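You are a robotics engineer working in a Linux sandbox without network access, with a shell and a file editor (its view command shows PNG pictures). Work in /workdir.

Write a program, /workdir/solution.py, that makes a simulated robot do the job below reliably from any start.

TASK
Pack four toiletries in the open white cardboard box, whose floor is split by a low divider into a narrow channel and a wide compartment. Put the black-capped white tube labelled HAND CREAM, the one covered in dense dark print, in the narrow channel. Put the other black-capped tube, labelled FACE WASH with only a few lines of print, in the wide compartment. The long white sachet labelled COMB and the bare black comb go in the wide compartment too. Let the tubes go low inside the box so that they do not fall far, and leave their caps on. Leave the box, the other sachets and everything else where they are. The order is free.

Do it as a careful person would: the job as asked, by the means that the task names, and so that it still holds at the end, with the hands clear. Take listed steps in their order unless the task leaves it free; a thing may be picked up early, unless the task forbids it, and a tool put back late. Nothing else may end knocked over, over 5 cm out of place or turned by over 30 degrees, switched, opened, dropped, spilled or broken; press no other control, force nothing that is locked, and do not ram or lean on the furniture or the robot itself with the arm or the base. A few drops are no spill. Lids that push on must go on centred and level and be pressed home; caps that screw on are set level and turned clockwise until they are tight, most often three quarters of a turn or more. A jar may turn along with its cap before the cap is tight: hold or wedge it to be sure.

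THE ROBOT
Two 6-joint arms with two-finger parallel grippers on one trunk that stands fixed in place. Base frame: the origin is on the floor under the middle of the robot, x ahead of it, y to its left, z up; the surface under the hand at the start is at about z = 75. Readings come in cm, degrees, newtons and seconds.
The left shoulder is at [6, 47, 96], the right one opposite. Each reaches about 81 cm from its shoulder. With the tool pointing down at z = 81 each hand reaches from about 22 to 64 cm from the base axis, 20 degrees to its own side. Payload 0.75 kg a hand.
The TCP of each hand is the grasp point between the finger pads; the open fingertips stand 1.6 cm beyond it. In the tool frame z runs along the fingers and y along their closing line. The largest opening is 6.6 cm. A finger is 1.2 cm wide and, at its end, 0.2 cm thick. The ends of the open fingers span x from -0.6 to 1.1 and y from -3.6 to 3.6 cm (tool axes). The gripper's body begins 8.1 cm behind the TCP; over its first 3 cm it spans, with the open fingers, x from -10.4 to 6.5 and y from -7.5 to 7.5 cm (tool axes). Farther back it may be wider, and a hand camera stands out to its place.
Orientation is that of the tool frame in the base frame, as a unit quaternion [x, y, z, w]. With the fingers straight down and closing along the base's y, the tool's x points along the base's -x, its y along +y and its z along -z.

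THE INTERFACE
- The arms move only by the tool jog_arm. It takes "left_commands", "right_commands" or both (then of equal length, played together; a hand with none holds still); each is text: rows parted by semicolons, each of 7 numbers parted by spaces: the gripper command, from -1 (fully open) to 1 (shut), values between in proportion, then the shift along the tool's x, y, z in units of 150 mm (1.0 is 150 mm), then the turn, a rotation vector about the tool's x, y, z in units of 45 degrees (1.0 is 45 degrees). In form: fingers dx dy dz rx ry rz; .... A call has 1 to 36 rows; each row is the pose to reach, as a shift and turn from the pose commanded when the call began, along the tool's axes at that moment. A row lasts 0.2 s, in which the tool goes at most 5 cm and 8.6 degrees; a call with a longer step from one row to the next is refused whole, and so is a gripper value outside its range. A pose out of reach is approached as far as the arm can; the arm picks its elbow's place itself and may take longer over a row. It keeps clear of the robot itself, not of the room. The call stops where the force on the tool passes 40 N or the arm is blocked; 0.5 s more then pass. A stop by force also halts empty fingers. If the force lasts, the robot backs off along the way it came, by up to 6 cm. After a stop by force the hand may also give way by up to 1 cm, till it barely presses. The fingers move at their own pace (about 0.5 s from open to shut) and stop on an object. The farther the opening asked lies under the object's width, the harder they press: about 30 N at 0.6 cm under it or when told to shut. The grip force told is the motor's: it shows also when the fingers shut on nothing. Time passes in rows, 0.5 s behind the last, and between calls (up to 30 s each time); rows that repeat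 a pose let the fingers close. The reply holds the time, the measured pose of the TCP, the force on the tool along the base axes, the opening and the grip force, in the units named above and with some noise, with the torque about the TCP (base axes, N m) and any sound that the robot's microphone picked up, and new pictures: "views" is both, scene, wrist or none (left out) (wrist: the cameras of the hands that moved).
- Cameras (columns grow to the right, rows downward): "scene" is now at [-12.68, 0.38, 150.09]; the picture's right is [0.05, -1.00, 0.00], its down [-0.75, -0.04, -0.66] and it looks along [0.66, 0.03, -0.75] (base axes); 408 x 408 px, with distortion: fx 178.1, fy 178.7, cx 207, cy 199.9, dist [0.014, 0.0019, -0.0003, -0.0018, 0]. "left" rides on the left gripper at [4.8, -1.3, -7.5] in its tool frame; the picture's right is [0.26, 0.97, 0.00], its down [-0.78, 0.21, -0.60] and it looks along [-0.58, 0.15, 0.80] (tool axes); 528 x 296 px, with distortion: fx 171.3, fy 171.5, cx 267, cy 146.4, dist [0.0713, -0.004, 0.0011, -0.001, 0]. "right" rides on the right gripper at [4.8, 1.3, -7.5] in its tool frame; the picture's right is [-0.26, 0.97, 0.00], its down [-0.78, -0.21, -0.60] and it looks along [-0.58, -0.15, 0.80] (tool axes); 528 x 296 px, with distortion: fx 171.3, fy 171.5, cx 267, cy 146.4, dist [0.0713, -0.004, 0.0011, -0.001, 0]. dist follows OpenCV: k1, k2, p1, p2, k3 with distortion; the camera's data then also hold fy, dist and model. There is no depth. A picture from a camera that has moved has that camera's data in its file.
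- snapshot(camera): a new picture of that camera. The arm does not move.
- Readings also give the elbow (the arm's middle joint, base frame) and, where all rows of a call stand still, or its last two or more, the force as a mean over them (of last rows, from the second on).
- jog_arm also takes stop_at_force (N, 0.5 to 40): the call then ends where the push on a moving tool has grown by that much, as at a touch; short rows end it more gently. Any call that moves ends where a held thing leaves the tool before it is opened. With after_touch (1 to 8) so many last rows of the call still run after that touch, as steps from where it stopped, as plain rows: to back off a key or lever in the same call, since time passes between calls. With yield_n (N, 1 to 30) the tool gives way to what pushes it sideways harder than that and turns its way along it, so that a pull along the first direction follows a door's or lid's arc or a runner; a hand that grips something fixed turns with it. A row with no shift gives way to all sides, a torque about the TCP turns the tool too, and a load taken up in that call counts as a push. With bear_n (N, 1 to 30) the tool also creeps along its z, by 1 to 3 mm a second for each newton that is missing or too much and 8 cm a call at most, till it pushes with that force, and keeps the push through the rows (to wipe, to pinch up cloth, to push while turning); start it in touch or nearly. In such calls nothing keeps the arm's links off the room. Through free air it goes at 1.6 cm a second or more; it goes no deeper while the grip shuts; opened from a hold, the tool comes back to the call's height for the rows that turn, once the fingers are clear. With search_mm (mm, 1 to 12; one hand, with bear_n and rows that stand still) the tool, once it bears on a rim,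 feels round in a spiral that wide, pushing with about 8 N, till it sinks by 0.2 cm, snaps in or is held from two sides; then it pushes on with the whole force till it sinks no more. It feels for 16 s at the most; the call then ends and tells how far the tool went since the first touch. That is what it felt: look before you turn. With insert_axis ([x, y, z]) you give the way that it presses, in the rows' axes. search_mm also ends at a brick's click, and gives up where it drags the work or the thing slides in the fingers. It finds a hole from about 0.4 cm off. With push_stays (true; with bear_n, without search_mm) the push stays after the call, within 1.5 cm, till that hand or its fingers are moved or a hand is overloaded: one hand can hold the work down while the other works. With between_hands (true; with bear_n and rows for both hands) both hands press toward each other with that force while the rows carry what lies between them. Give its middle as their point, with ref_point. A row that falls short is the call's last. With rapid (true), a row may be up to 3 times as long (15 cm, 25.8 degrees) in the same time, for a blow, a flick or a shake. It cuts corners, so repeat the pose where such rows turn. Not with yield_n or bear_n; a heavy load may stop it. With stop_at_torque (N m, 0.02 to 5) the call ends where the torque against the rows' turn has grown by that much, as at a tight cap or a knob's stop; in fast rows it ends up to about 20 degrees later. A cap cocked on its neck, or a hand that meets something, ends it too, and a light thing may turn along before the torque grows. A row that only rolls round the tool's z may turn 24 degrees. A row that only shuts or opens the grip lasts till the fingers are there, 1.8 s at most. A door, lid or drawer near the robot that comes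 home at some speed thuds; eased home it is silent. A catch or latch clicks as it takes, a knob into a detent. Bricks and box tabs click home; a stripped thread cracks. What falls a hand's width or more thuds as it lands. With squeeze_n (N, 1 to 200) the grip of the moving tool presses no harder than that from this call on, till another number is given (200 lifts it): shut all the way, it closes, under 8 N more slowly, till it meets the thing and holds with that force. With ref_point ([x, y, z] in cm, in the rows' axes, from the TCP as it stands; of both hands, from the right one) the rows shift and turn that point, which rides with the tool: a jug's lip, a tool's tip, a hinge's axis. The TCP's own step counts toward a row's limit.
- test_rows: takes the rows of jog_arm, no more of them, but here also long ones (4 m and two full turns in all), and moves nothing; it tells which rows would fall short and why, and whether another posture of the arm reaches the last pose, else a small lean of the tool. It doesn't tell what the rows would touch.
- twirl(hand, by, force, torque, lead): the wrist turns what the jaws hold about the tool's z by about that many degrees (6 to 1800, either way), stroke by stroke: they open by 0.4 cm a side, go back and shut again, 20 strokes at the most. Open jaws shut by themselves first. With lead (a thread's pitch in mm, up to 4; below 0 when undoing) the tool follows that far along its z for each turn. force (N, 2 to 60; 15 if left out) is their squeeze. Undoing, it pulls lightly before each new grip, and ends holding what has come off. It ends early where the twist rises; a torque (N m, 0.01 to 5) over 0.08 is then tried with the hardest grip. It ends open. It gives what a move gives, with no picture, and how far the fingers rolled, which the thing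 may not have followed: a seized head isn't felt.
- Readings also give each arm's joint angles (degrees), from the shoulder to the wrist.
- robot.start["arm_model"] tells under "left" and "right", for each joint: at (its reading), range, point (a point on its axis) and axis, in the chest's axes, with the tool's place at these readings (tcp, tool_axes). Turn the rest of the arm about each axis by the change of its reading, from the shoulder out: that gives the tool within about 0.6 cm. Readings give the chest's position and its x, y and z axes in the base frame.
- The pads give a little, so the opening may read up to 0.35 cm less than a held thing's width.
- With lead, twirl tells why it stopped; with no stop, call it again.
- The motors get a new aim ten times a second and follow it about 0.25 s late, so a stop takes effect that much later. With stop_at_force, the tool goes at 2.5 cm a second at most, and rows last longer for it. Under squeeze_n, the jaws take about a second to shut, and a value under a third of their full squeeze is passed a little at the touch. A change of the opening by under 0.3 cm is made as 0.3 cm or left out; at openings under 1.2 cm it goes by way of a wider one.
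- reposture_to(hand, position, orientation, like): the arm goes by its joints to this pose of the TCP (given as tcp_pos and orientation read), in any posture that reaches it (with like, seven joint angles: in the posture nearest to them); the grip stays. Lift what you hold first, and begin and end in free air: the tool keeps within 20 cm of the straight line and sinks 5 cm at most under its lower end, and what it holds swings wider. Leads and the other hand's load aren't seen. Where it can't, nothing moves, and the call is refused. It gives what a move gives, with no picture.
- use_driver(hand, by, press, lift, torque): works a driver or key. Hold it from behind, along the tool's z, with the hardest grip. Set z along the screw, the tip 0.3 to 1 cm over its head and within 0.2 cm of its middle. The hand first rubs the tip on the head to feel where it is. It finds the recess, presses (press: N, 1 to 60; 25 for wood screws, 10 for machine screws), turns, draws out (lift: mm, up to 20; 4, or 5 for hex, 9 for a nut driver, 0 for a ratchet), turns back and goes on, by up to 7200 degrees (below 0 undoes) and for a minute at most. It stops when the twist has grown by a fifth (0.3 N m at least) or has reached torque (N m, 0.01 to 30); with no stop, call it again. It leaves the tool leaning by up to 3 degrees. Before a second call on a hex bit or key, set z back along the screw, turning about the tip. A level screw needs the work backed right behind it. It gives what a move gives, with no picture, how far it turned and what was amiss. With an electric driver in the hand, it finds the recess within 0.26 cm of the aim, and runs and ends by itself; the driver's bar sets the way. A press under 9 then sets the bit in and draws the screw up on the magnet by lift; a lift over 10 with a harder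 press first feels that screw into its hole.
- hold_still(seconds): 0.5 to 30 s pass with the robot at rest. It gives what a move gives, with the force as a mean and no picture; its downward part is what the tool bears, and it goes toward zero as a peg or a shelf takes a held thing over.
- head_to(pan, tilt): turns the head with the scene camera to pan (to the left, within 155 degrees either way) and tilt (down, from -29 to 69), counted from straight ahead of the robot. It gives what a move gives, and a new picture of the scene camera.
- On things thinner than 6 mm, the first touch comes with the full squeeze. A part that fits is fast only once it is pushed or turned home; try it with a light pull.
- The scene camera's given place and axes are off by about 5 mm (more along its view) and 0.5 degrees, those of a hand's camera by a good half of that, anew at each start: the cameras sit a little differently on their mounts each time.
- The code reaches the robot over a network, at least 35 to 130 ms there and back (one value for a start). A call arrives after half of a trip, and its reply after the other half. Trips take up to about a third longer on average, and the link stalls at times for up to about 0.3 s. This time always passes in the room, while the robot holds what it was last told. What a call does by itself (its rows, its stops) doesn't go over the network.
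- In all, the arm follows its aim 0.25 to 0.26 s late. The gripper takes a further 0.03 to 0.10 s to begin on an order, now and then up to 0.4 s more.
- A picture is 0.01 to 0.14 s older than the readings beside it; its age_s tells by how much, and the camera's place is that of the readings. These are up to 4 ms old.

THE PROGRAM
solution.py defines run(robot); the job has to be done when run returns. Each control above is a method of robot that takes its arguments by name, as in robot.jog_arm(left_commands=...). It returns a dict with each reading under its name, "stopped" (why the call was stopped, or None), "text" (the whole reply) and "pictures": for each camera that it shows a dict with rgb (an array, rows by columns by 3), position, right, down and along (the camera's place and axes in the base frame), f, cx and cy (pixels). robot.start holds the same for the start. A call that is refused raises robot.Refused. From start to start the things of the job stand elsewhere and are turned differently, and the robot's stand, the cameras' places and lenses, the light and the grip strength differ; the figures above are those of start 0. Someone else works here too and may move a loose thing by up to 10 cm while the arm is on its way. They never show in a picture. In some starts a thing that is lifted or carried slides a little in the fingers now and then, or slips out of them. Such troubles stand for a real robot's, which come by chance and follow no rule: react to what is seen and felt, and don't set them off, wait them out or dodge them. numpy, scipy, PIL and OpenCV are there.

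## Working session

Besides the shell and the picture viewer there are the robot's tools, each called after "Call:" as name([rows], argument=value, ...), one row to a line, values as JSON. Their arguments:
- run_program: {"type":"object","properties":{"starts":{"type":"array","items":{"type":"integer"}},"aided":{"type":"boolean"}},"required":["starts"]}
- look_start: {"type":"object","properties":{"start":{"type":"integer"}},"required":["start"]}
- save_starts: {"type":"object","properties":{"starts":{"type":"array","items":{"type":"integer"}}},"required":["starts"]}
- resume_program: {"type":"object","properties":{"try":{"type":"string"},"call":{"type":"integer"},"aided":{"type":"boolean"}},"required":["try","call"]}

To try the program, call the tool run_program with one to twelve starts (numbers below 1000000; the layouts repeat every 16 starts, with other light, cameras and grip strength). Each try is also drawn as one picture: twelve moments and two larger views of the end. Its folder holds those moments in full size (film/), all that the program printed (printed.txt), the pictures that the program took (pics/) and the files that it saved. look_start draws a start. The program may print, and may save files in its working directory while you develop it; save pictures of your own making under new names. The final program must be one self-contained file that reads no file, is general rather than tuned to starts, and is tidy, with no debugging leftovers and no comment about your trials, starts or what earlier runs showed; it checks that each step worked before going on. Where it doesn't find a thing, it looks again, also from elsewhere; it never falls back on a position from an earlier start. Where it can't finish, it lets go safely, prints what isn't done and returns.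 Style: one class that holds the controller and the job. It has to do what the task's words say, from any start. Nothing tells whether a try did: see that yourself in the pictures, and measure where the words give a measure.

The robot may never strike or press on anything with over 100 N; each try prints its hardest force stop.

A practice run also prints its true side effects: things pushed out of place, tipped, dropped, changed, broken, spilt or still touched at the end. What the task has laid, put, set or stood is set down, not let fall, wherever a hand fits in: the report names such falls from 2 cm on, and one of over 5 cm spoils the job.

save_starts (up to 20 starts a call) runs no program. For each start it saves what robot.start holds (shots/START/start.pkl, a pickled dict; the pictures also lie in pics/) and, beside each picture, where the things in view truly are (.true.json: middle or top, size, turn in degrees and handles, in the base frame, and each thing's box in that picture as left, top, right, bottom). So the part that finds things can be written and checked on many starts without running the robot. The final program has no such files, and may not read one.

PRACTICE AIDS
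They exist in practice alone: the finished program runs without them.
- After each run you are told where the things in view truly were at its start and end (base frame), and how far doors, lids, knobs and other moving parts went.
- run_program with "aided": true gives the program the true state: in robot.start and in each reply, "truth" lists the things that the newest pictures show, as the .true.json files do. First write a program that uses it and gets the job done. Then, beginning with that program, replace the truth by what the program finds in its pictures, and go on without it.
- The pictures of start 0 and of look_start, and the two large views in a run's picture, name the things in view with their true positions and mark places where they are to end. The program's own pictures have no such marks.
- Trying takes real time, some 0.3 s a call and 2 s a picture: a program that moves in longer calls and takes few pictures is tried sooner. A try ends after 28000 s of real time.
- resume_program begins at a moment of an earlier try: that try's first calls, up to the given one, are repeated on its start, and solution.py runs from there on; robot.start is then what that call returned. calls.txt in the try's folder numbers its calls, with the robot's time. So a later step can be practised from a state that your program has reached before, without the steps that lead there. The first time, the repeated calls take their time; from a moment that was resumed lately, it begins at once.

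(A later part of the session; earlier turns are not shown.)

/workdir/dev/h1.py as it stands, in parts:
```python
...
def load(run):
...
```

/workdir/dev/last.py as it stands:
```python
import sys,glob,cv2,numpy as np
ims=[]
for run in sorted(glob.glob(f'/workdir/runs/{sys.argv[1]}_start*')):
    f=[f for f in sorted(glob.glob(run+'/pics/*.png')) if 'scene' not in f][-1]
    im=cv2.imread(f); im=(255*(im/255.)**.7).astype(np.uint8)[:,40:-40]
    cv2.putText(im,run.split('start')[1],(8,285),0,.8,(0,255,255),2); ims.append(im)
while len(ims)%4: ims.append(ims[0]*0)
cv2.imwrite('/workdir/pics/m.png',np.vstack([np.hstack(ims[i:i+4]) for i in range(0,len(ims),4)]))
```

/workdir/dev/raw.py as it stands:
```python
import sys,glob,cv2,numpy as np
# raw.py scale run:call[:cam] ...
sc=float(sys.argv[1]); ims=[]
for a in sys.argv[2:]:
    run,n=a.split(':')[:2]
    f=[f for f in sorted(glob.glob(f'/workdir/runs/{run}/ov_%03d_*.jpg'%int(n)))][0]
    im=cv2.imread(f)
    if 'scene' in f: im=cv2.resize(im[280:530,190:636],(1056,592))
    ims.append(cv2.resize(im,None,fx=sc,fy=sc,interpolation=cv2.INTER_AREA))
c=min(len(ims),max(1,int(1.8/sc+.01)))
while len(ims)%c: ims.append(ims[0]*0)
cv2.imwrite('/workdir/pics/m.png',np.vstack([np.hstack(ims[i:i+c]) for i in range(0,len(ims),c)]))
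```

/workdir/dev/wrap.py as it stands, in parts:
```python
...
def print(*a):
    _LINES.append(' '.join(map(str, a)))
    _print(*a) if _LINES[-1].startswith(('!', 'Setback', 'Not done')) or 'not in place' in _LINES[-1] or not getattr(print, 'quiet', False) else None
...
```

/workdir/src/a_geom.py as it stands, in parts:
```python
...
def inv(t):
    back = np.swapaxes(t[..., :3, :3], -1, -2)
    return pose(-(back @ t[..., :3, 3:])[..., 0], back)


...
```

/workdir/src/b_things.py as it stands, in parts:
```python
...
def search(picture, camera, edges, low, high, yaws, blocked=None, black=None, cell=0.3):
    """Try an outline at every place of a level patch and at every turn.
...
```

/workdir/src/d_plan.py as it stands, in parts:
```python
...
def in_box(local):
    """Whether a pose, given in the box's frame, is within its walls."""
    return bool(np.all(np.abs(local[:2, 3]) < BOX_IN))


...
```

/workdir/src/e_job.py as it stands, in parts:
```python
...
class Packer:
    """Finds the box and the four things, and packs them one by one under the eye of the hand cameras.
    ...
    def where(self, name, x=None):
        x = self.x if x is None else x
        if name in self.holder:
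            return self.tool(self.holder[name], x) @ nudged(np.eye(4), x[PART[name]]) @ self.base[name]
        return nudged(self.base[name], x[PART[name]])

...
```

Call:
run_program(starts=[112,114,115,117,118,121,122,124,126,127,129,131])

```text
start 112: the program ran to its end; ended at 283 s after 138 calls; force stops 0; side effects: none; picture: runs/032_start112/film.png
truly, at the start (base frame, cm): hand cream tube middle [27.0, 20.0, 75.9], turned -90.0 degrees; narrow box compartment top [56.7, 14.9, 75.3], turned -93.0 degrees; face wash tube middle [37.0, 9.1, 75.9], turned -92.0 degrees; wide box compartment top [56.1, 1.8, 75.3], turned -93.0 degrees; comb sachet middle [32.0, -2.0, 75.5], turned 0.0 degrees; comb middle [36.9, -24.6, 75.2], turned -7.0 degrees; tube cap middle [21.8, 20.0, 76.3], turned -90.0 degrees; tube cap middle [42.2, 8.9, 76.3], turned -92.0 degrees; white box middle [56.2, 5.0, 82.5], turned -93.0 degrees
truly, at the end (base frame, cm): hand cream tube middle [54.8, 15.0, 76.3], turned -88.0 degrees; narrow box compartment top [56.7, 15.0, 75.3], turned -93.0 degrees; face wash tube middle [53.1, 0.8, 76.4], turned 107.0 degrees; wide box compartment top [56.1, 1.9, 75.3], turned -93.0 degrees; comb sachet middle [57.0, 3.6, 75.7]; comb middle [56.1, 5.8, 76.1], turned -87.0 degrees
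Setback: the face wash is not where it was laid.

start 114: the program ran to its end; ended at 260 s after 124 calls; force stops 1, the hardest at 52 N; side effects: none; picture: runs/032_start114/film.png
truly, at the start (base frame, cm): hand cream tube middle [32.0, 25.0, 75.9], turned -90.0 degrees; face wash tube middle [42.0, 14.1, 75.9], turned -92.0 degrees; comb sachet middle [37.0, 3.0, 75.5], turned 0.0 degrees; comb middle [49.1, -19.7, 75.2], turned 71.0 degrees; tube cap middle [26.8, 25.0, 76.3], turned -90.0 degrees; tube cap middle [47.2, 13.9, 76.3], turned -92.0 degrees; white box middle [61.2, 10.0, 82.5], turned -93.0 degrees
truly, at the end (base frame, cm): hand cream tube middle [60.0, 20.1, 76.3], turned -88.0 degrees; narrow box compartment top [61.6, 20.0, 75.3], turned -93.0 degrees; face wash tube middle [62.6, 7.3, 76.6], turned -154.0 degrees; wide box compartment top [61.1, 6.9, 75.3], turned -93.0 degrees; comb sachet middle [62.1, 10.6, 75.7]; comb middle [61.1, 11.5, 76.3], turned -92.0 degrees

start 115: the program ran to its end; ended at 227 s after 110 calls; force stops 0; side effects: none; picture: runs/032_start115/film.png
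truly, at the start (base frame, cm): hand cream tube middle [32.0, 15.0, 75.9], turned -90.0 degrees; face wash tube middle [42.0, 4.1, 75.9], turned -92.0 degrees; comb sachet middle [37.0, -7.0, 75.5], turned 0.0 degrees; comb middle [44.4, -28.0, 75.2], turned -113.0 degrees; tube cap middle [26.8, 15.0, 76.3], turned -90.0 degrees; tube cap middle [47.2, 3.9, 76.3], turned -92.0 degrees
truly, at the end (base frame, cm): hand cream tube middle [63.0, 10.1, 76.3], turned -96.0 degrees; narrow box compartment top [61.7, 9.8, 75.3], turned -93.0 degrees; face wash tube middle [58.7, 2.2, 76.4], turned 81.0 degrees; wide box compartment top [61.2, -3.3, 75.3], turned -93.0 degrees; comb sachet middle [61.1, -2.3, 75.7]; comb middle [60.7, -0.4, 76.2], turned -84.0 degrees

start 117: the program ran to its end; ended at 249 s after 123 calls; force stops 1, the hardest at 48 N; side effects: none; picture: runs/032_start117/film.png
truly, at the start (base frame, cm): hand cream tube middle [32.0, 20.0, 75.9], turned -90.0 degrees; face wash tube middle [42.0, 9.1, 75.9], turned -92.0 degrees; comb sachet middle [37.0, -2.0, 75.5], turned 0.0 degrees; comb middle [38.7, -24.7, 75.2], turned -54.0 degrees; tube cap middle [26.8, 20.0, 76.3], turned -90.0 degrees; tube cap middle [47.2, 8.9, 76.3], turned -92.0 degrees
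truly, at the end (base frame, cm): hand cream tube middle [60.0, 15.1, 76.3], turned -88.0 degrees; narrow box compartment top [61.7, 15.0, 75.3], turned -93.0 degrees; face wash tube middle [58.5, 4.5, 76.8], turned 109.0 degrees; wide box compartment top [61.1, 1.8, 75.3], turned -93.0 degrees; comb sachet middle [62.6, 3.4, 75.7]; comb middle [61.0, 6.2, 75.9], turned -92.0 degrees

start 118: the program ran to its end; ended at 243 s after 133 calls; force stops 0; side effects: none; picture: runs/032_start118/film.png
truly, at the start (base frame, cm): hand cream tube middle [27.0, 10.0, 75.9], turned -90.0 degrees; face wash tube middle [37.0, -0.9, 75.9], turned -92.0 degrees; wide box compartment top [56.1, -8.2, 75.3], turned -93.0 degrees; comb sachet middle [32.0, -12.0, 75.5], turned 0.0 degrees; comb middle [41.4, -27.5, 75.2], turned 108.0 degrees; tube cap middle [21.8, 10.0, 76.3], turned -90.0 degrees; tube cap middle [42.2, -1.1, 76.3], turned -92.0 degrees; white box middle [56.2, -5.0, 82.5], turned -93.0 degrees
truly, at the end (base frame, cm): hand cream tube middle [54.6, 5.1, 76.3], turned -92.0 degrees; face wash tube middle [58.4, -7.1, 76.5], turned -57.0 degrees; comb sachet middle [55.6, -11.2, 75.8]; comb middle [56.8, -2.6, 75.6], turned 88.0 degrees

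start 121: the program ran to its end; ended at 209 s after 110 calls; force stops 0; side effects: none; picture: runs/032_start121/film.png
truly, at the start (base frame, cm): hand cream tube middle [27.0, 15.0, 75.9], turned -90.0 degrees; face wash tube middle [37.0, 4.1, 75.9], turned -92.0 degrees; comb sachet middle [32.0, -7.0, 75.5], turned 0.0 degrees; comb middle [39.1, -29.4, 75.2], turned 29.0 degrees; tube cap middle [21.8, 15.0, 76.3], turned -90.0 degrees; tube cap middle [42.2, 3.9, 76.3], turned -92.0 degrees; white box middle [56.2, 0.0, 82.5], turned -93.0 degrees
truly, at the end (base frame, cm): face wash tube middle [56.7, -1.9, 76.6], turned -41.0 degrees; comb sachet middle [57.0, -7.0, 75.8]; comb middle [56.0, 2.0, 75.6], turned -88.0 degrees

start 122: the program ran to its end; ended at 212 s after 108 calls; force stops 0; side effects: none; picture: runs/032_start122/film.png
truly, at the start (base frame, cm): hand cream tube middle [27.0, 15.0, 75.9], turned -90.0 degrees; face wash tube middle [37.0, 4.1, 75.9], turned -92.0 degrees; comb sachet middle [32.0, -7.0, 75.5], turned 0.0 degrees; comb middle [31.1, -26.8, 75.2], turned -40.0 degrees; tube cap middle [21.8, 15.0, 76.3], turned -90.0 degrees; tube cap middle [42.2, 3.9, 76.3], turned -92.0 degrees; white box middle [56.2, 0.0, 82.5], turned -93.0 degrees
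truly, at the end (base frame, cm): face wash tube middle [56.7, -2.0, 76.7], turned -35.0 degrees; comb sachet middle [56.6, -6.6, 75.7]; comb middle [56.2, 1.2, 75.6], turned -92.0 degrees

start 124: the program ran to its end; ended at 417 s after 198 calls; force stops 0; side effects: none; picture: runs/032_start124/film.png
truly, at the start (base frame, cm): hand cream tube middle [37.0, 30.0, 75.9], turned -90.0 degrees; face wash tube middle [47.0, 19.1, 75.9], turned -92.0 degrees; comb sachet middle [42.0, 8.0, 75.5], turned 0.0 degrees; comb middle [45.3, -14.4, 75.2], turned 170.0 degrees; tube cap middle [31.8, 30.0, 76.3], turned -90.0 degrees; tube cap middle [52.2, 18.9, 76.3], turned -92.0 degrees
truly, at the end (base frame, cm): hand cream tube middle [65.0, 24.9, 76.3], turned -87.0 degrees; narrow box compartment top [66.7, 24.9, 75.3], turned -93.0 degrees; face wash tube middle [64.3, 12.8, 76.6], turned 112.0 degrees; wide box compartment top [66.1, 11.8, 75.3], turned -93.0 degrees; comb sachet middle [67.4, 15.6, 75.7]; comb middle [66.2, 16.5, 76.4], turned -93.0 degrees
Setback: the face wash is not where it was laid.
Setback: the face wash is nowhere to be seen.
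Setback: the face wash is nowhere to be seen.

start 126: the program ran to its end; ended at 243 s after 123 calls; force stops 0; side effects: none; picture: runs/032_start126/film.png
truly, at the start (base frame, cm): hand cream tube middle [32.0, 30.0, 75.9], turned -90.0 degrees; face wash tube middle [42.0, 19.1, 75.9], turned -92.0 degrees; comb sachet middle [37.0, 8.0, 75.5], turned 0.0 degrees; comb middle [47.2, -14.2, 75.2], turned -12.0 degrees; tube cap middle [26.8, 30.0, 76.3], turned -90.0 degrees; tube cap middle [47.2, 18.9, 76.3], turned -92.0 degrees; white box middle [61.3, 15.0, 82.5], turned -93.0 degrees
truly, at the end (base frame, cm): hand cream tube middle [58.9, 24.9, 76.3], turned -88.0 degrees; narrow box compartment top [61.6, 25.0, 75.3], turned -93.0 degrees; face wash tube middle [63.1, 12.3, 76.6], turned -133.0 degrees; wide box compartment top [61.0, 11.8, 75.3], turned -93.0 degrees; comb sachet middle [62.0, 15.5, 75.7]; comb middle [60.8, 6.7, 75.6], turned -95.0 degrees; tube cap middle [53.7, 24.7, 76.7], turned -88.0 degrees

start 127: the program ran to its end; ended at 239 s after 124 calls; force stops 0; side effects: none; picture: runs/032_start127/film.png
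truly, at the start (base frame, cm): hand cream tube middle [27.0, 25.0, 75.9], turned -90.0 degrees; narrow box compartment top [56.7, 19.9, 75.3], turned -93.0 degrees; face wash tube middle [37.0, 14.1, 75.9], turned -92.0 degrees; comb sachet middle [32.0, 3.0, 75.5], turned 0.0 degrees; comb middle [32.0, -18.1, 75.2], turned 133.0 degrees; tube cap middle [21.8, 25.0, 76.3], turned -90.0 degrees; tube cap middle [42.2, 13.9, 76.3], turned -92.0 degrees; white box middle [56.2, 10.0, 82.5], turned -93.0 degrees; thick USB cable middle [67.0, 31.6, 75.9]
truly, at the end (base frame, cm): hand cream tube middle [53.7, 20.0, 76.3], turned -87.0 degrees; narrow box compartment top [56.7, 19.9, 75.3], turned -93.0 degrees; face wash tube middle [56.9, 5.3, 76.5], turned -134.0 degrees; wide box compartment top [56.1, 6.7, 75.3], turned -93.0 degrees; comb sachet middle [56.9, 9.3, 75.7]; comb middle [57.0, 11.5, 76.1], turned 88.0 degrees; tube cap middle [48.6, 19.7, 76.7], turned -87.0 degrees

start 129: the program ran to its end; ended at 192 s after 107 calls; force stops 0; side effects: none; picture: runs/032_start129/film.png
truly, at the start (base frame, cm): hand cream tube middle [27.0, 25.0, 75.9], turned -90.0 degrees; narrow box compartment top [56.7, 19.9, 75.3], turned -93.0 degrees; face wash tube middle [37.0, 14.1, 75.9], turned -92.0 degrees; wide box compartment top [56.1, 6.8, 75.3], turned -93.0 degrees; comb sachet middle [32.0, 3.0, 75.5], turned 0.0 degrees; comb middle [33.1, -12.7, 75.2], turned 73.0 degrees; tube cap middle [21.8, 25.0, 76.3], turned -90.0 degrees; tube cap middle [42.2, 13.9, 76.3], turned -92.0 degrees; white box middle [56.2, 10.0, 82.5], turned -93.0 degrees
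truly, at the end (base frame, cm): hand cream tube middle [54.3, 19.9, 76.3], turned -89.0 degrees; narrow box compartment top [56.7, 20.0, 75.3], turned -93.0 degrees; face wash tube middle [58.5, 6.3, 76.5], turned -128.0 degrees; wide box compartment top [56.1, 6.8, 75.3], turned -93.0 degrees; comb sachet middle [56.7, 9.6, 75.7]; comb middle [57.3, 1.2, 75.6], turned 86.0 degrees; tube cap middle [49.2, 19.8, 76.7], turned -89.0 degrees

start 131: the program ran to its end; ended at 259 s after 130 calls; force stops 0; side effects: none; picture: runs/032_start131/film.png
truly, at the start (base frame, cm): hand cream tube middle [32.0, 15.0, 75.9], turned -90.0 degrees; face wash tube middle [42.0, 4.1, 75.9], turned -92.0 degrees; comb sachet middle [37.0, -7.0, 75.5], turned 0.0 degrees; comb middle [44.4, -28.0, 75.2], turned -113.0 degrees; tube cap middle [26.8, 15.0, 76.3], turned -90.0 degrees; tube cap middle [47.2, 3.9, 76.3], turned -92.0 degrees
truly, at the end (base frame, cm): hand cream tube middle [64.1, 10.1, 76.3], turned -96.0 degrees; narrow box compartment top [61.7, 9.9, 75.3], turned -93.0 degrees; face wash tube middle [58.9, 1.7, 76.4], turned 83.0 degrees; wide box compartment top [61.1, -3.2, 75.3], turned -93.0 degrees; comb sachet middle [62.1, -1.9, 75.7]; comb middle [60.6, -0.9, 76.3], turned -84.0 degrees
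```

```bash
cd /workdir && python3 dev/last.py 032; for r in 112 124; do echo == $r; sed -n '/^face wash cost/,$p' runs/032_start$r/notes.txt | cut -c1-170 | sed -n 5,22p; done; for r in 114 117; do echo == $r; grep -B4 -A2 STOP runs/032_start$r/notes.txt | cut -c1-230; done
```

```text
== 112
  [120] fit left box sup 0.81 n 73 at [57.07  4.3  82.5 ] -3.2 moved 0.07 0.2  
face wash cost 0.71 [ -2.5  -4.5  29.2 -13.6 -28.6   0. ]
  [121] settle 1 calls, goal [56.5  1.9 80.4] miss [-0.09  0.07 -0.13  0.17  0.38 -0.01] F [-13.2, 11.8, 3.5] gap 3.08 24.1
down [-0.04  0.04 -0.08 -0.28  0.28  0.14]
  [125] fit left box sup 0.85 n 129 at [57.08  4.29 82.5 ] -3.2 moved 0.09 0.2  
  [125] fit left face wash sup 0.42 n 63 at [55.75  0.66 77.16] 18.5 moved 1.73 8.4  
  [127] fit left box sup 0.92 n 215 at [57.02  4.31 82.5 ] -3.2 moved 0.23 0.1  
  [127] fit left face wash sup 0.00 n 99 at [56.35  1.14 76.99] 21.7 moved 2.58 7.3  
  [127] fit left face wash sup 0.00 n 85 at [52.32 -0.37 76.87] -154.9 moved 2.14 3.2  
Setback: the face wash is not where it was laid.
  [129] fit scene box sup 0.61 n 513 at [56.9  4.4 82.5] -3.3 moved 0.63 0.3  
  [129] fit scene box sup 0.53 n 515 at [56.92  4.4  82.5 ] 176.7 moved 0.65 0.3  
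sightings scene face wash [[0.44, 62.2, 39.2, 150.0], [0.37, 59.5, 35.0, 165.0], [0.32, 58.3, 49.1, 110.0]]
  [131] fit left box sup 0.78 n 420 at [56.88  4.2  82.5 ] -2.9 moved 0.13 1.0  
sightings left face wash [[0.0, 68.8, 48.9, 0.0], [0.0, 68.8, 48.6, 0.0], [0.0, 68.8, 48.3, 0.0]]
sightings left face wash [[0.73, -1.8, 10.1, 5.0], [0.61, -2.4, 13.4, 185.0], [0.55, -10.8, -4.9, 115.0]]
sightings left face wash [[0.52, -2.7, 10.1, 5.0], [0.5, 4.8, 6.5, 180.0], [0.47, -3.3, 13.4, 180.0]]
  [133] fit left box sup 0.59 n 79 at [56.92  4.25 82.5 ] -3.0 moved 0.19 0.2  
== 124
  [116] fit left box sup 0.76 n 108 at [66.   15.28 82.5 ] -2.5 moved 0.08 0.3  
face wash cost 0.9 [ -2.   -1.4  26.5 -16.2 -24.8   0. ]
  [117] settle 1 calls, goal [66.2 15.8 80.9] miss [ 0.05 -0.04  0.18 -0.17 -0.17  0.15] F [-22.4, 10.7, 4.3] gap 3.05 23.9
down [ 0.1  -0.07  0.04 -0.33 -0.67  0.04]
  [121] fit left box sup 0.90 n 153 at [65.99 15.29 82.5 ] -2.5 moved 0.04 0.1  
  [121] fit left face wash sup 0.48 n 44 at [64.44 13.25 77.14] 20.8 moved 0.95 3.3  
  [123] fit left box sup 0.86 n 203 at [65.95 15.3  82.5 ] -2.4 moved 0.14 0.1  
  [123] fit left face wash sup 0.00 n 99 at [64.31 13.25 76.56] 20.5 moved 0.69 25.4  
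  [123] fit left face wash sup 0.38 n 99 at [64.59 14.16 77.11] -155.3 moved 0.64 1.0  
Setback: the face wash is not where it was laid.
  [125] fit scene box sup 0.65 n 543 at [65.97 15.22 82.5 ] -2.6 moved 0.71 0.4  
  [125] fit scene box sup 0.58 n 539 at [65.99 15.26 82.5 ] 177.6 moved 0.77 0.7  
sightings scene face wash [[0.47, 17.5, 48.82, 225.0], [0.45, 71.2, 50.02, 145.0], [0.42, 66.7, 59.62, 110.0]]
  [127] fit left box sup 0.78 n 468 at [65.9  15.29 82.5 ] -2.5 moved 0.19 0.4  
sightings left face wash [[0.31, 76.9, 38.99, 135.0], [0.03, 76.9, 34.79, 45.0], [0.0, 73.3, 35.69, 50.0]]
sightings left face wash [[0.69, -1.5, 9.8, 5.0], [0.47, -9.3, -4.0, 105.0], [0.39, 6.0, 6.2, 195.0]]
sightings left face wash [[0.44, -10.5, -2.5, 115.0], [0.41, -2.4, 10.4, 5.0], [0.41, 4.5, -11.8, 175.0]]
  [129] fit left box sup 0.64 n 93 at [65.91 15.29 82.5 ] -2.4 moved 0.11 0.2  
== 114
  [79] settle 1 calls, goal [26.5  5.6 80.8] miss [ 0.16 -0.15  0.44 -0.3  -0.31  0.33] F [3.3, -2.2, 7.4] gap 4.16 0.1
  [80] fit left comb sup 0.99 n 74 at [26.56  6.53 75.21] -94.9 moved 0.18 0.2  
  [81] settle 1 calls, goal [26.5  5.7 78.3] miss [ 0.12 -0.05  0.13 -0.06  0.05  0.01] F [1.6, -2.2, 5.5] gap 4.16 0.0
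down [-0.08 -0.04 -0.04  0.41 -0.39 -0.22]
  [84] STOP stopped in row 1 (left hand): the force on the tool passed its limit at 52 N (the readings are from after the stop); the commanded pose is now the measured one [58.0, 31.0, 0.0, 113.3, 52.8, 21.0, -89.8] 
gap 2.48 2.5 [-0.42 -0.1  -0.05  0.43  0.17 -0.03]
  [86] fit left comb sup 0.87 n 55 at [26.14  6.38 75.22] -94.5 moved 0.08 0.6  hand [-0.1  0.  -0.  -0.  -0.3 -0.5]
== 117
  [79] settle 1 calls, goal [28.2  5.1 80.8] miss [ 0.21 -0.23  0.13 -0.15 -0.28 -0.02] F [1.8, -2.8, 6.2] gap 3.91 0.1
  [80] fit left comb sup 0.99 n 80 at [28.2   5.87 75.21] -88.8 moved 0.24 0.2  
  [82] settle 2 calls, goal [28.2  5.3 78.3] miss [-0.07  0.1  -0.12  0.09  0.1   0.09] F [6.9, -10.4, -5.6] gap 3.91 0.0
down [ 0.11 -0.07  0.07  0.14 -0.67 -0.03]
  [85] STOP stopped in row 1 (left hand): the force on the tool passed its limit at 48 N (the readings are from after the stop); the commanded pose is now the measured one [55.8, 31.4, 0.0, 110.1, 44.6, 20.0, -68.4] 
gap 2.51 2.5 [-0.22 -0.22  0.11  0.5  -0.54 -0.06]
  [87] fit left comb sup 0.89 n 56 at [28.03  5.67 75.34] -89.2 moved 0.03 0.4  hand [-0.   0.  -0.   0.  -0.2  0.4]
```

View /workdir/pics/m.png

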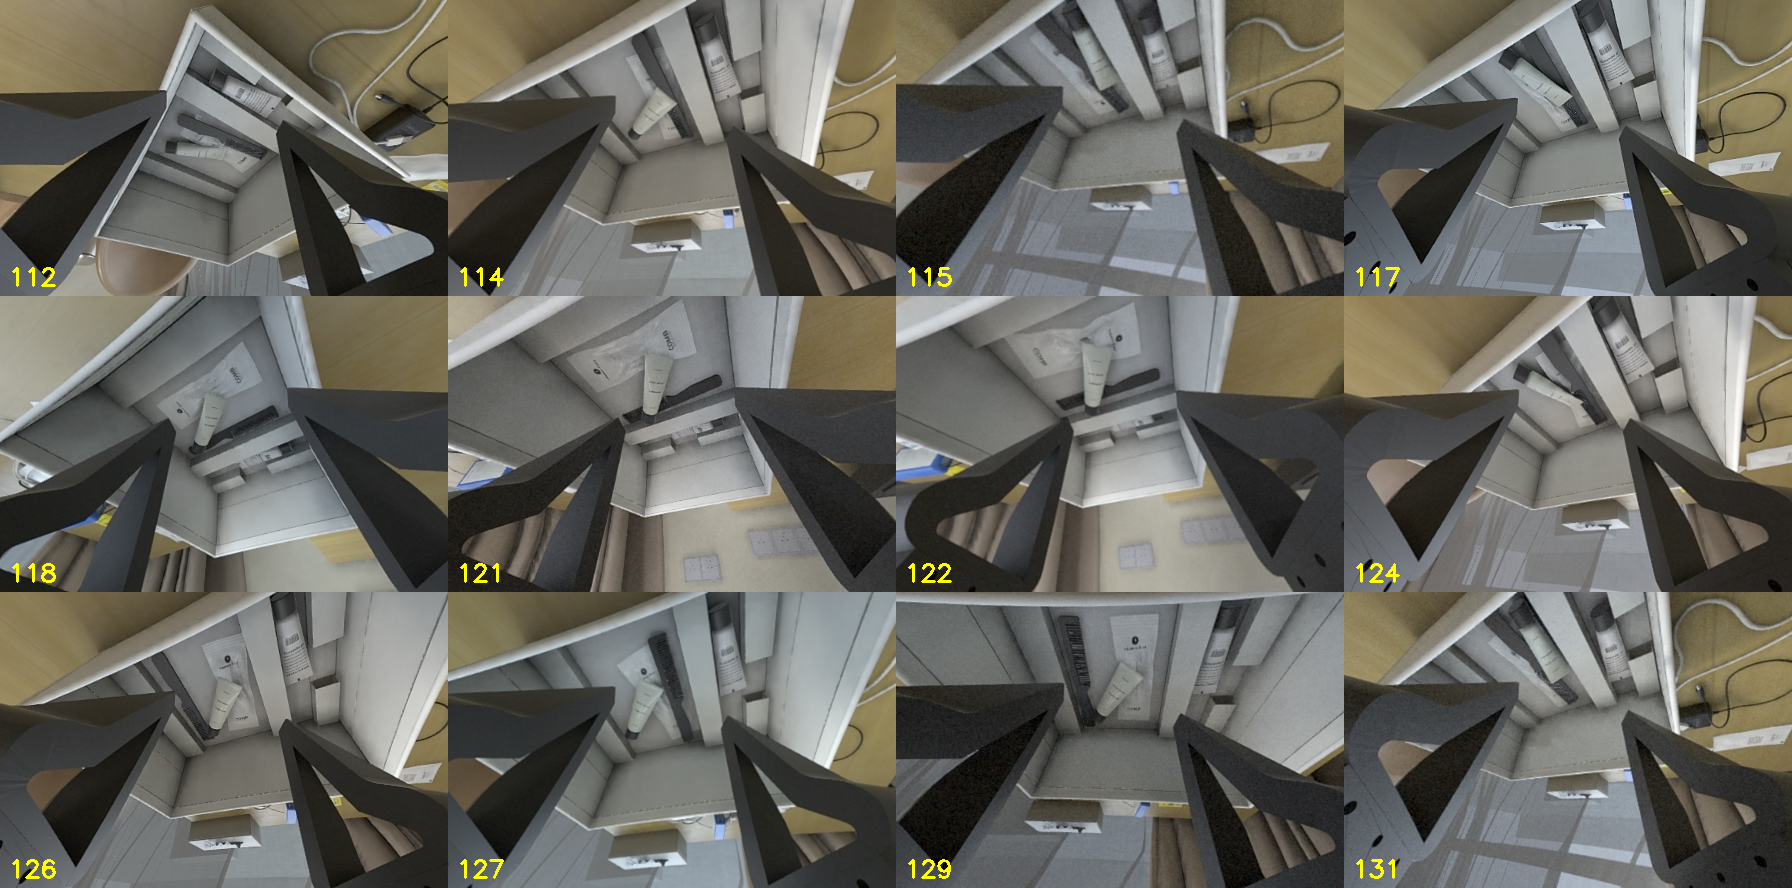

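```bash
cd /workdir && python3 - <<'E'
import glob,pickle,re,numpy as np
rows=[];closes=[]
for f in sorted(glob.glob('runs/0[123]*/log.pkl')):
    if int(f[5:8])<18: continue
    L=pickle.load(open(f,'rb'))['log']
    for i,(n,k,r) in enumerate(L):
        if n!='jog_arm': continue
        h='left' if 'left_commands' in k else 'right'
        m=re.search(r'limit at (\d+) N',r['stopped'] or '')
        if 'squeeze_n' in k and L[i-1][2][h+'_finger_gap']>3.5: closes.append((r[h+'_joint angles'][5],k['squeeze_n'],int(m.group(1)) if m else 0,np.linalg.norm(r[h+'_force'])))
        if m and not f.startswith('runs/029_start62'): print(f[5:-8],i,h,m.group(1),'N','CLOSE' if 'squeeze_n' in k else len(k[h+'_commands'].split(';')),r[h+'_joint angles'],r[h+'_tcp_pos'])
c=np.array(closes)
for lo,hi in ((0,22),(22,28),(28,35),(35,45),(45,60),(60,120)):
    s=c[(c[:,0]>=lo)&(c[:,0]<hi)]; print(lo,hi,len(s),'stops',(s[:,2]>0).sum(),'F after',np.round(np.percentile(s[:,3],[50,90,100]),1) if len(s) else '')
E
python3 dev/raw.py 0.6 032_start112:125 032_start112:127 032_start112:133 032_start124:121 032_start124:123 032_start124:129
```

```text
021_start40 86 left 45 N CLOSE [55.4, 30.4, 0.0, 112.7, 49.6, 23.1, -79.5] [26.84, 6.3, 77.18]
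022_start2002 83 left 44 N CLOSE [59.0, 30.5, 0.0, 113.3, 43.9, 17.9, -75.7] [25.92, 5.56, 76.72]
022_start3003 68 right 40 N CLOSE [48.9, 42.7, 0.0, 83.0, -0.4, 51.8, 130.5] [38.91, -9.44, 76.52]
023_start48 71 right 50 N CLOSE [25.8, 24.5, 0.0, 124.8, 57.7, 26.2, -102.0] [37.22, -23.62, 77.21]
023_start51 211 left 40 N 7 [44.9, 46.7, 0.0, 69.8, 51.8, 37.1, 90.3] [44.43, -4.69, 85.11]
023_start51 214 left 40 N 9 [44.8, 46.8, 0.0, 70.1, 53.0, 36.8, 87.3] [44.46, -4.66, 84.99]
023_start51 217 left 40 N 14 [44.9, 46.8, 0.0, 70.1, 53.1, 36.6, 86.5] [44.47, -4.72, 84.91]
023_start51 220 left 40 N 14 [44.9, 47.0, 0.0, 69.8, 52.8, 36.7, 86.9] [44.45, -4.77, 84.91]
023_start51 223 left 40 N 14 [45.0, 47.0, 0.0, 69.9, 53.1, 36.4, 86.3] [44.47, -4.84, 84.85]
023_start51 226 left 40 N 15 [45.0, 47.1, 0.0, 69.6, 53.0, 36.8, 86.6] [44.39, -4.91, 84.89]
023_start51 229 left 40 N 14 [45.1, 47.3, 0.0, 69.3, 52.6, 36.9, 87.3] [44.4, -4.97, 84.88]
023_start51 232 left 40 N 15 [45.1, 47.2, 0.0, 69.7, 52.9, 36.7, 86.8] [44.34, -4.96, 84.85]
023_start51 235 left 40 N 14 [45.1, 47.2, 0.0, 69.7, 53.0, 36.6, 86.6] [44.33, -5.01, 84.84]
023_start51 238 left 40 N 14 [45.2, 47.2, 0.0, 69.6, 54.0, 36.5, 86.7] [44.31, -5.15, 84.97]
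024_start60 74 left 40 N 8 [30.7, 64.9, 0.0, 35.0, -10.6, 53.0, 31.8] [66.32, 14.59, 80.7]
024_start60 77 left 40 N 9 [30.7, 64.3, 0.0, 35.7, -10.7, 53.6, 31.8] [66.08, 14.8, 80.85]
024_start60 82 left 40 N 6 [30.7, 56.9, 0.0, 35.8, -9.8, 61.4, 29.9] [65.19, 15.29, 88.21]
028_start59 118 left 46 N CLOSE [57.1, 31.5, 0.0, 111.5, -52.5, 28.7, 97.7] [36.7, 13.61, 77.03]
029_start72 51 left 40 N 6 [44.1, 45.3, 0.0, 66.4, -18.1, 50.9, 62.3] [52.2, 8.95, 83.44]
029_start72 54 left 40 N 8 [44.2, 45.1, 0.0, 67.2, -18.2, 50.1, 63.5] [52.01, 8.92, 83.19]
029_start72 57 left 42 N 9 [44.4, 45.3, 0.0, 67.1, -18.6, 50.1, 63.1] [52.0, 8.84, 83.15]
029_start72 60 left 40 N 9 [44.4, 45.4, 0.0, 66.9, -18.4, 50.2, 62.5] [51.95, 8.72, 83.1]
029_start72 63 left 40 N 9 [44.5, 45.6, 0.0, 66.6, -18.5, 50.4, 62.2] [51.96, 8.68, 83.07]
029_start72 66 left 41 N 9 [44.6, 45.6, 0.0, 66.6, -18.7, 50.3, 62.1] [51.98, 8.6, 83.08]
029_start72 70 left 42 N 6 [44.6, 45.6, 0.0, 66.6, -18.5, 50.3, 61.5] [51.9, 8.62, 83.03]
029_start72 73 left 45 N 7 [44.7, 45.5, 0.0, 66.8, -18.6, 50.6, 61.1] [51.77, 8.66, 83.0]
029_start72 76 left 43 N 9 [44.7, 45.4, 0.0, 67.2, -18.5, 50.3, 60.8] [51.69, 8.69, 82.97]
029_start72 79 left 42 N 9 [44.7, 45.6, 0.0, 66.8, -18.6, 50.6, 60.9] [51.74, 8.69, 82.95]
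029_start72 82 left 49 N 9 [44.7, 45.3, 0.0, 67.4, -19.2, 49.9, 61.2] [51.83, 8.71, 83.0]
029_start72 85 left 44 N 9 [44.6, 45.6, 0.0, 66.9, -18.5, 50.7, 60.7] [51.73, 8.74, 82.91]
029_start72 88 left 42 N 9 [44.7, 45.5, 0.0, 67.0, -19.0, 50.5, 61.1] [51.81, 8.78, 82.94]
029_start72 91 left 40 N 9 [44.6, 45.5, 0.0, 66.9, -18.6, 50.5, 60.8] [51.78, 8.76, 82.92]
029_start72 94 left 44 N 9 [44.6, 45.5, 0.0, 67.1, -18.4, 50.5, 60.6] [51.73, 8.78, 82.91]
029_start72 97 left 40 N 9 [44.6, 45.5, 0.0, 67.2, -18.8, 50.1, 61.0] [51.82, 8.76, 82.93]
029_start72 162 left 47 N CLOSE [55.1, 27.9, 0.0, 116.4, 43.3, 22.7, -72.1] [26.31, 8.7, 77.12]
029_start72 188 left 44 N CLOSE [58.1, 34.6, 0.0, 114.6, -78.9, 34.5, -49.1] [38.63, 15.6, 76.32]
029_start76 53 left 40 N 15 [29.4, 54.8, 0.0, 40.2, -5.3, 57.1, 28.6] [65.31, 15.35, 88.2]
030_start78 161 left 40 N CLOSE [55.8, 30.8, 0.0, 112.5, 47.9, 24.6, -88.2] [26.1, 6.46, 76.8]
031_start70 23 left 40 N CLOSE [60.4, 32.7, 0.0, 103.1, -1.7, 48.1, -119.7] [26.51, 11.73, 76.57]
031_start76 123 left 40 N 8 [24.6, 64.4, 0.0, 36.7, 19.1, 49.8, 84.5] [66.62, 13.81, 81.18]
032_start114 83 left 52 N CLOSE [58.0, 31.0, 0.0, 113.3, 52.8, 21.0, -89.8] [25.24, 5.45, 76.63]
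032_start117 84 left 48 N CLOSE [55.8, 31.4, 0.0, 110.1, 44.6, 20.0, -68.4] [28.61, 5.2, 77.29]
0 22 43 stops 3 F after [17.2 20.8 29. ]
22 28 63 stops 4 F after [15.6 19.1 24.3]
28 35 158 stops 2 F after [13.8 18.4 24.8]
35 45 39 stops 0 F after [16.9 21.6 24.9]
45 60 93 stops 2 F after [15.  21.5 29.1]
60 120 55 stops 0 F after [15.9 21.1 29.2]
```

View /workdir/pics/m.png

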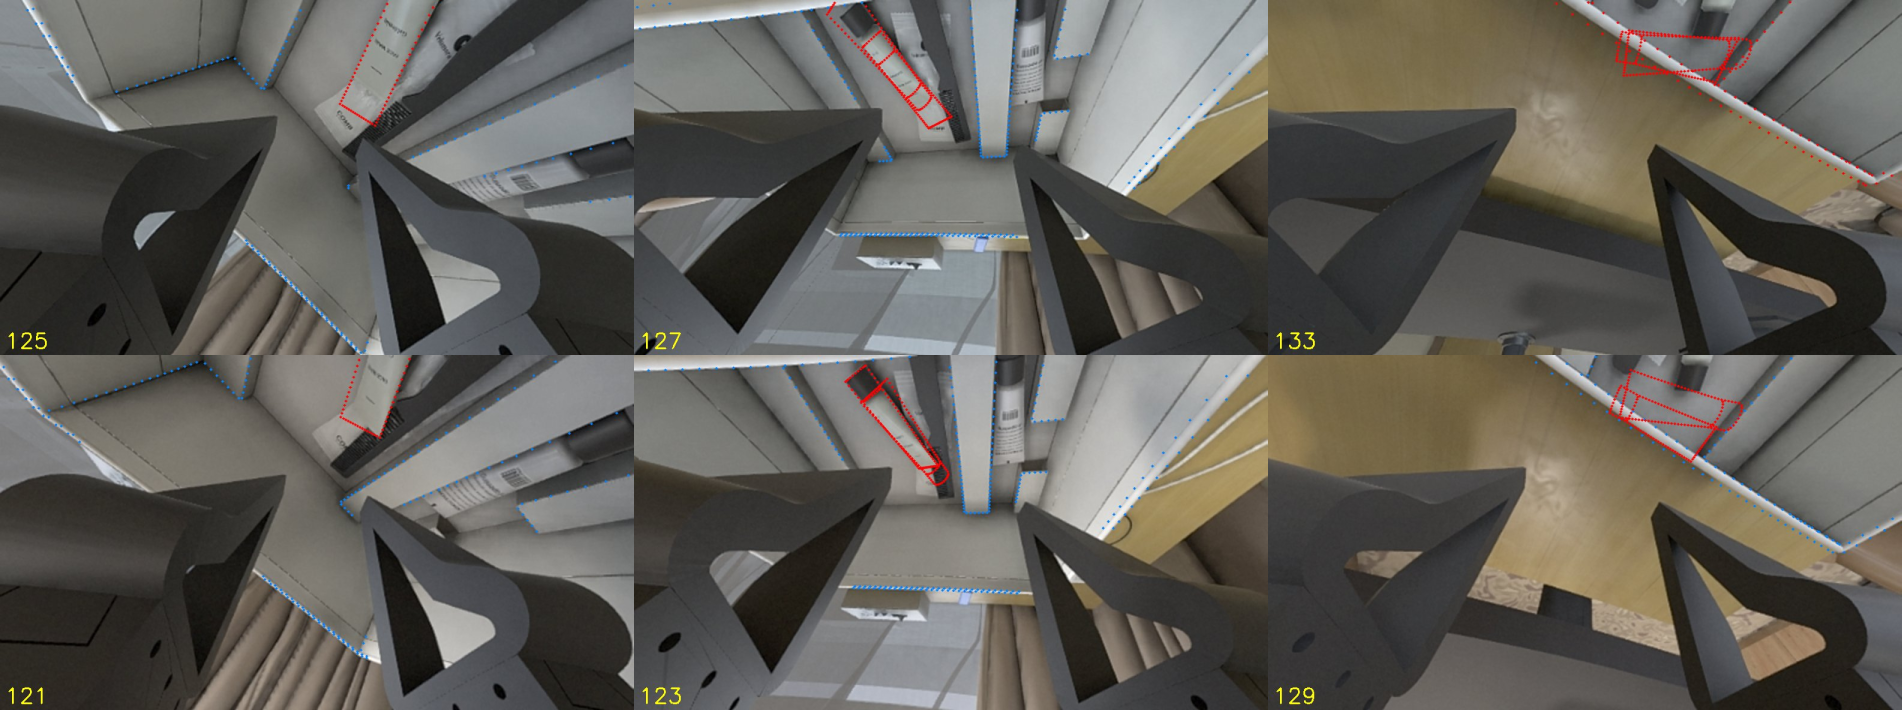

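```bash
cd /workdir && python3 - <<'E'
import glob,re
out={k:[] for k in ('hand cream','face wash','comb','sachet')}
for f in sorted(glob.glob('runs/02[2389]_*/notes.txt')+glob.glob('runs/03*/notes.txt')):
    L=open(f).read().split('\n')
    for name in out:
        for i,l in enumerate(L):
            if l.startswith('down') and any(x.startswith(name+' cost') for x in L[i-3:i]):
                for x in L[i+1:i+4]:
                    if m:=re.search(r'fit \w+ '+name+r' sup ([\d.]+) n (\d+)',x): out[name].append(float(m.group(1))); break
for k,v in out.items(): print(k,len(v),sorted(v)[:22])
E
cat > dev/snap.py <<'E'
# replay logged runs and keep the controller's state at each look at a thing in the box
import sys,glob,pickle,os,copy,cv2,numpy as np
sys.path.insert(0,'/workdir'); import solution as S
class End(BaseException): pass
class R:
    class Refused(Exception): pass
    def __init__(s,run):
        s.L=pickle.load(open(f'{run}/log.pkl','rb'))['log']; s.start=s.L[0][2]; s.i=0
        s.f=iter(sorted(f for f in glob.glob(run+'/pics/*.png') if not os.path.basename(f).startswith('000')))
    def __getattr__(s,name):
        def call(**k):
            s.i+=1
            if s.i>=len(s.L) or s.L[s.i][0]!=name or set(s.L[s.i][1])!=set(k): raise End
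            r=dict(s.L[s.i][2]); r['pictures']={c:{**p,'rgb':cv2.imread(next(s.f))[:,:,::-1].copy()} for c,p in r.get('pictures',{}).items()}
            return r
        return call
S.print=lambda *a:None
fit=S.Packer.fit
def myfit(s,camera,name,*a,**kw):
    out=fit(s,camera,name,*a,**kw)
    if camera!='scene' and name!='box' and name not in s.holder and S.in_box(S.inv(s.where('box'))@s.where(name)):
        st={k:copy.deepcopy(v) for k,v in s.__dict__.items() if k not in('robot','troubles','pictures','now')}
        st['pictures']={camera:s.pictures[camera]}; st['now']={k:v for k,v in s.now.items() if k!='pictures'}
        F.append(dict(run=os.path.basename(run),n=s.robot.i,camera=camera,name=name,sup=out[0],state=st,by=sys._getframe(2).f_code.co_name))
    return out
S.Packer.fit=myfit
os.makedirs('/tmp/snap',exist_ok=True)
for run in sys.argv[1:]:
    F=[]; r=R(run)
    try: S.Packer(r).run()
    except End: pass
    print(os.path.basename(run),r.i,len(r.L)-1,len(F),flush=True); pickle.dump(F,open('/tmp/snap/%s.pkl'%os.path.basename(run),'wb'))
E
export OMP_NUM_THREADS=1 OPENBLAS_NUM_THREADS=1; ls -d runs/032* | xargs -P2 -n1 timeout 270 python3 dev/snap.py
```

```text
hand cream 64 [0.0, 0.0, 0.0, 0.0, 0.0, 0.0, 0.0, 0.0, 0.0, 0.0, 0.0, 0.0, 0.0, 0.0, 0.43, 0.64, 0.72, 0.79, 0.83, 0.83, 0.84, 0.88]
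face wash 65 [0.37, 0.41, 0.42, 0.48, 0.49, 0.53, 0.54, 0.58, 0.58, 0.59, 0.62, 0.66, 0.67, 0.68, 0.69, 0.7, 0.71, 0.72, 0.73, 0.74, 0.74, 0.75]
comb 64 [0.73, 0.79, 0.84, 0.85, 0.85, 0.85, 0.86, 0.87, 0.88, 0.89, 0.91, 0.91, 0.91, 0.92, 0.92, 0.92, 0.93, 0.93, 0.93, 0.93, 0.93, 0.94]
sachet 67 [0.35, 0.38, 0.38, 0.42, 0.42, 0.45, 0.5, 0.51, 0.52, 0.53, 0.53, 0.54, 0.55, 0.57, 0.58, 0.58, 0.61, 0.62, 0.62, 0.64, 0.65, 0.68]
032_start114 124 124 8
032_start112 138 138 16
032_start115 110 110 10
032_start117 123 123 8
032_start118 133 133 8
032_start121 110 110 8
032_start122 108 108 8
032_start126 123 123 8
032_start124 198 198 49
032_start129 107 107 8
032_start127 124 124 8
032_start131 130 130 10
```

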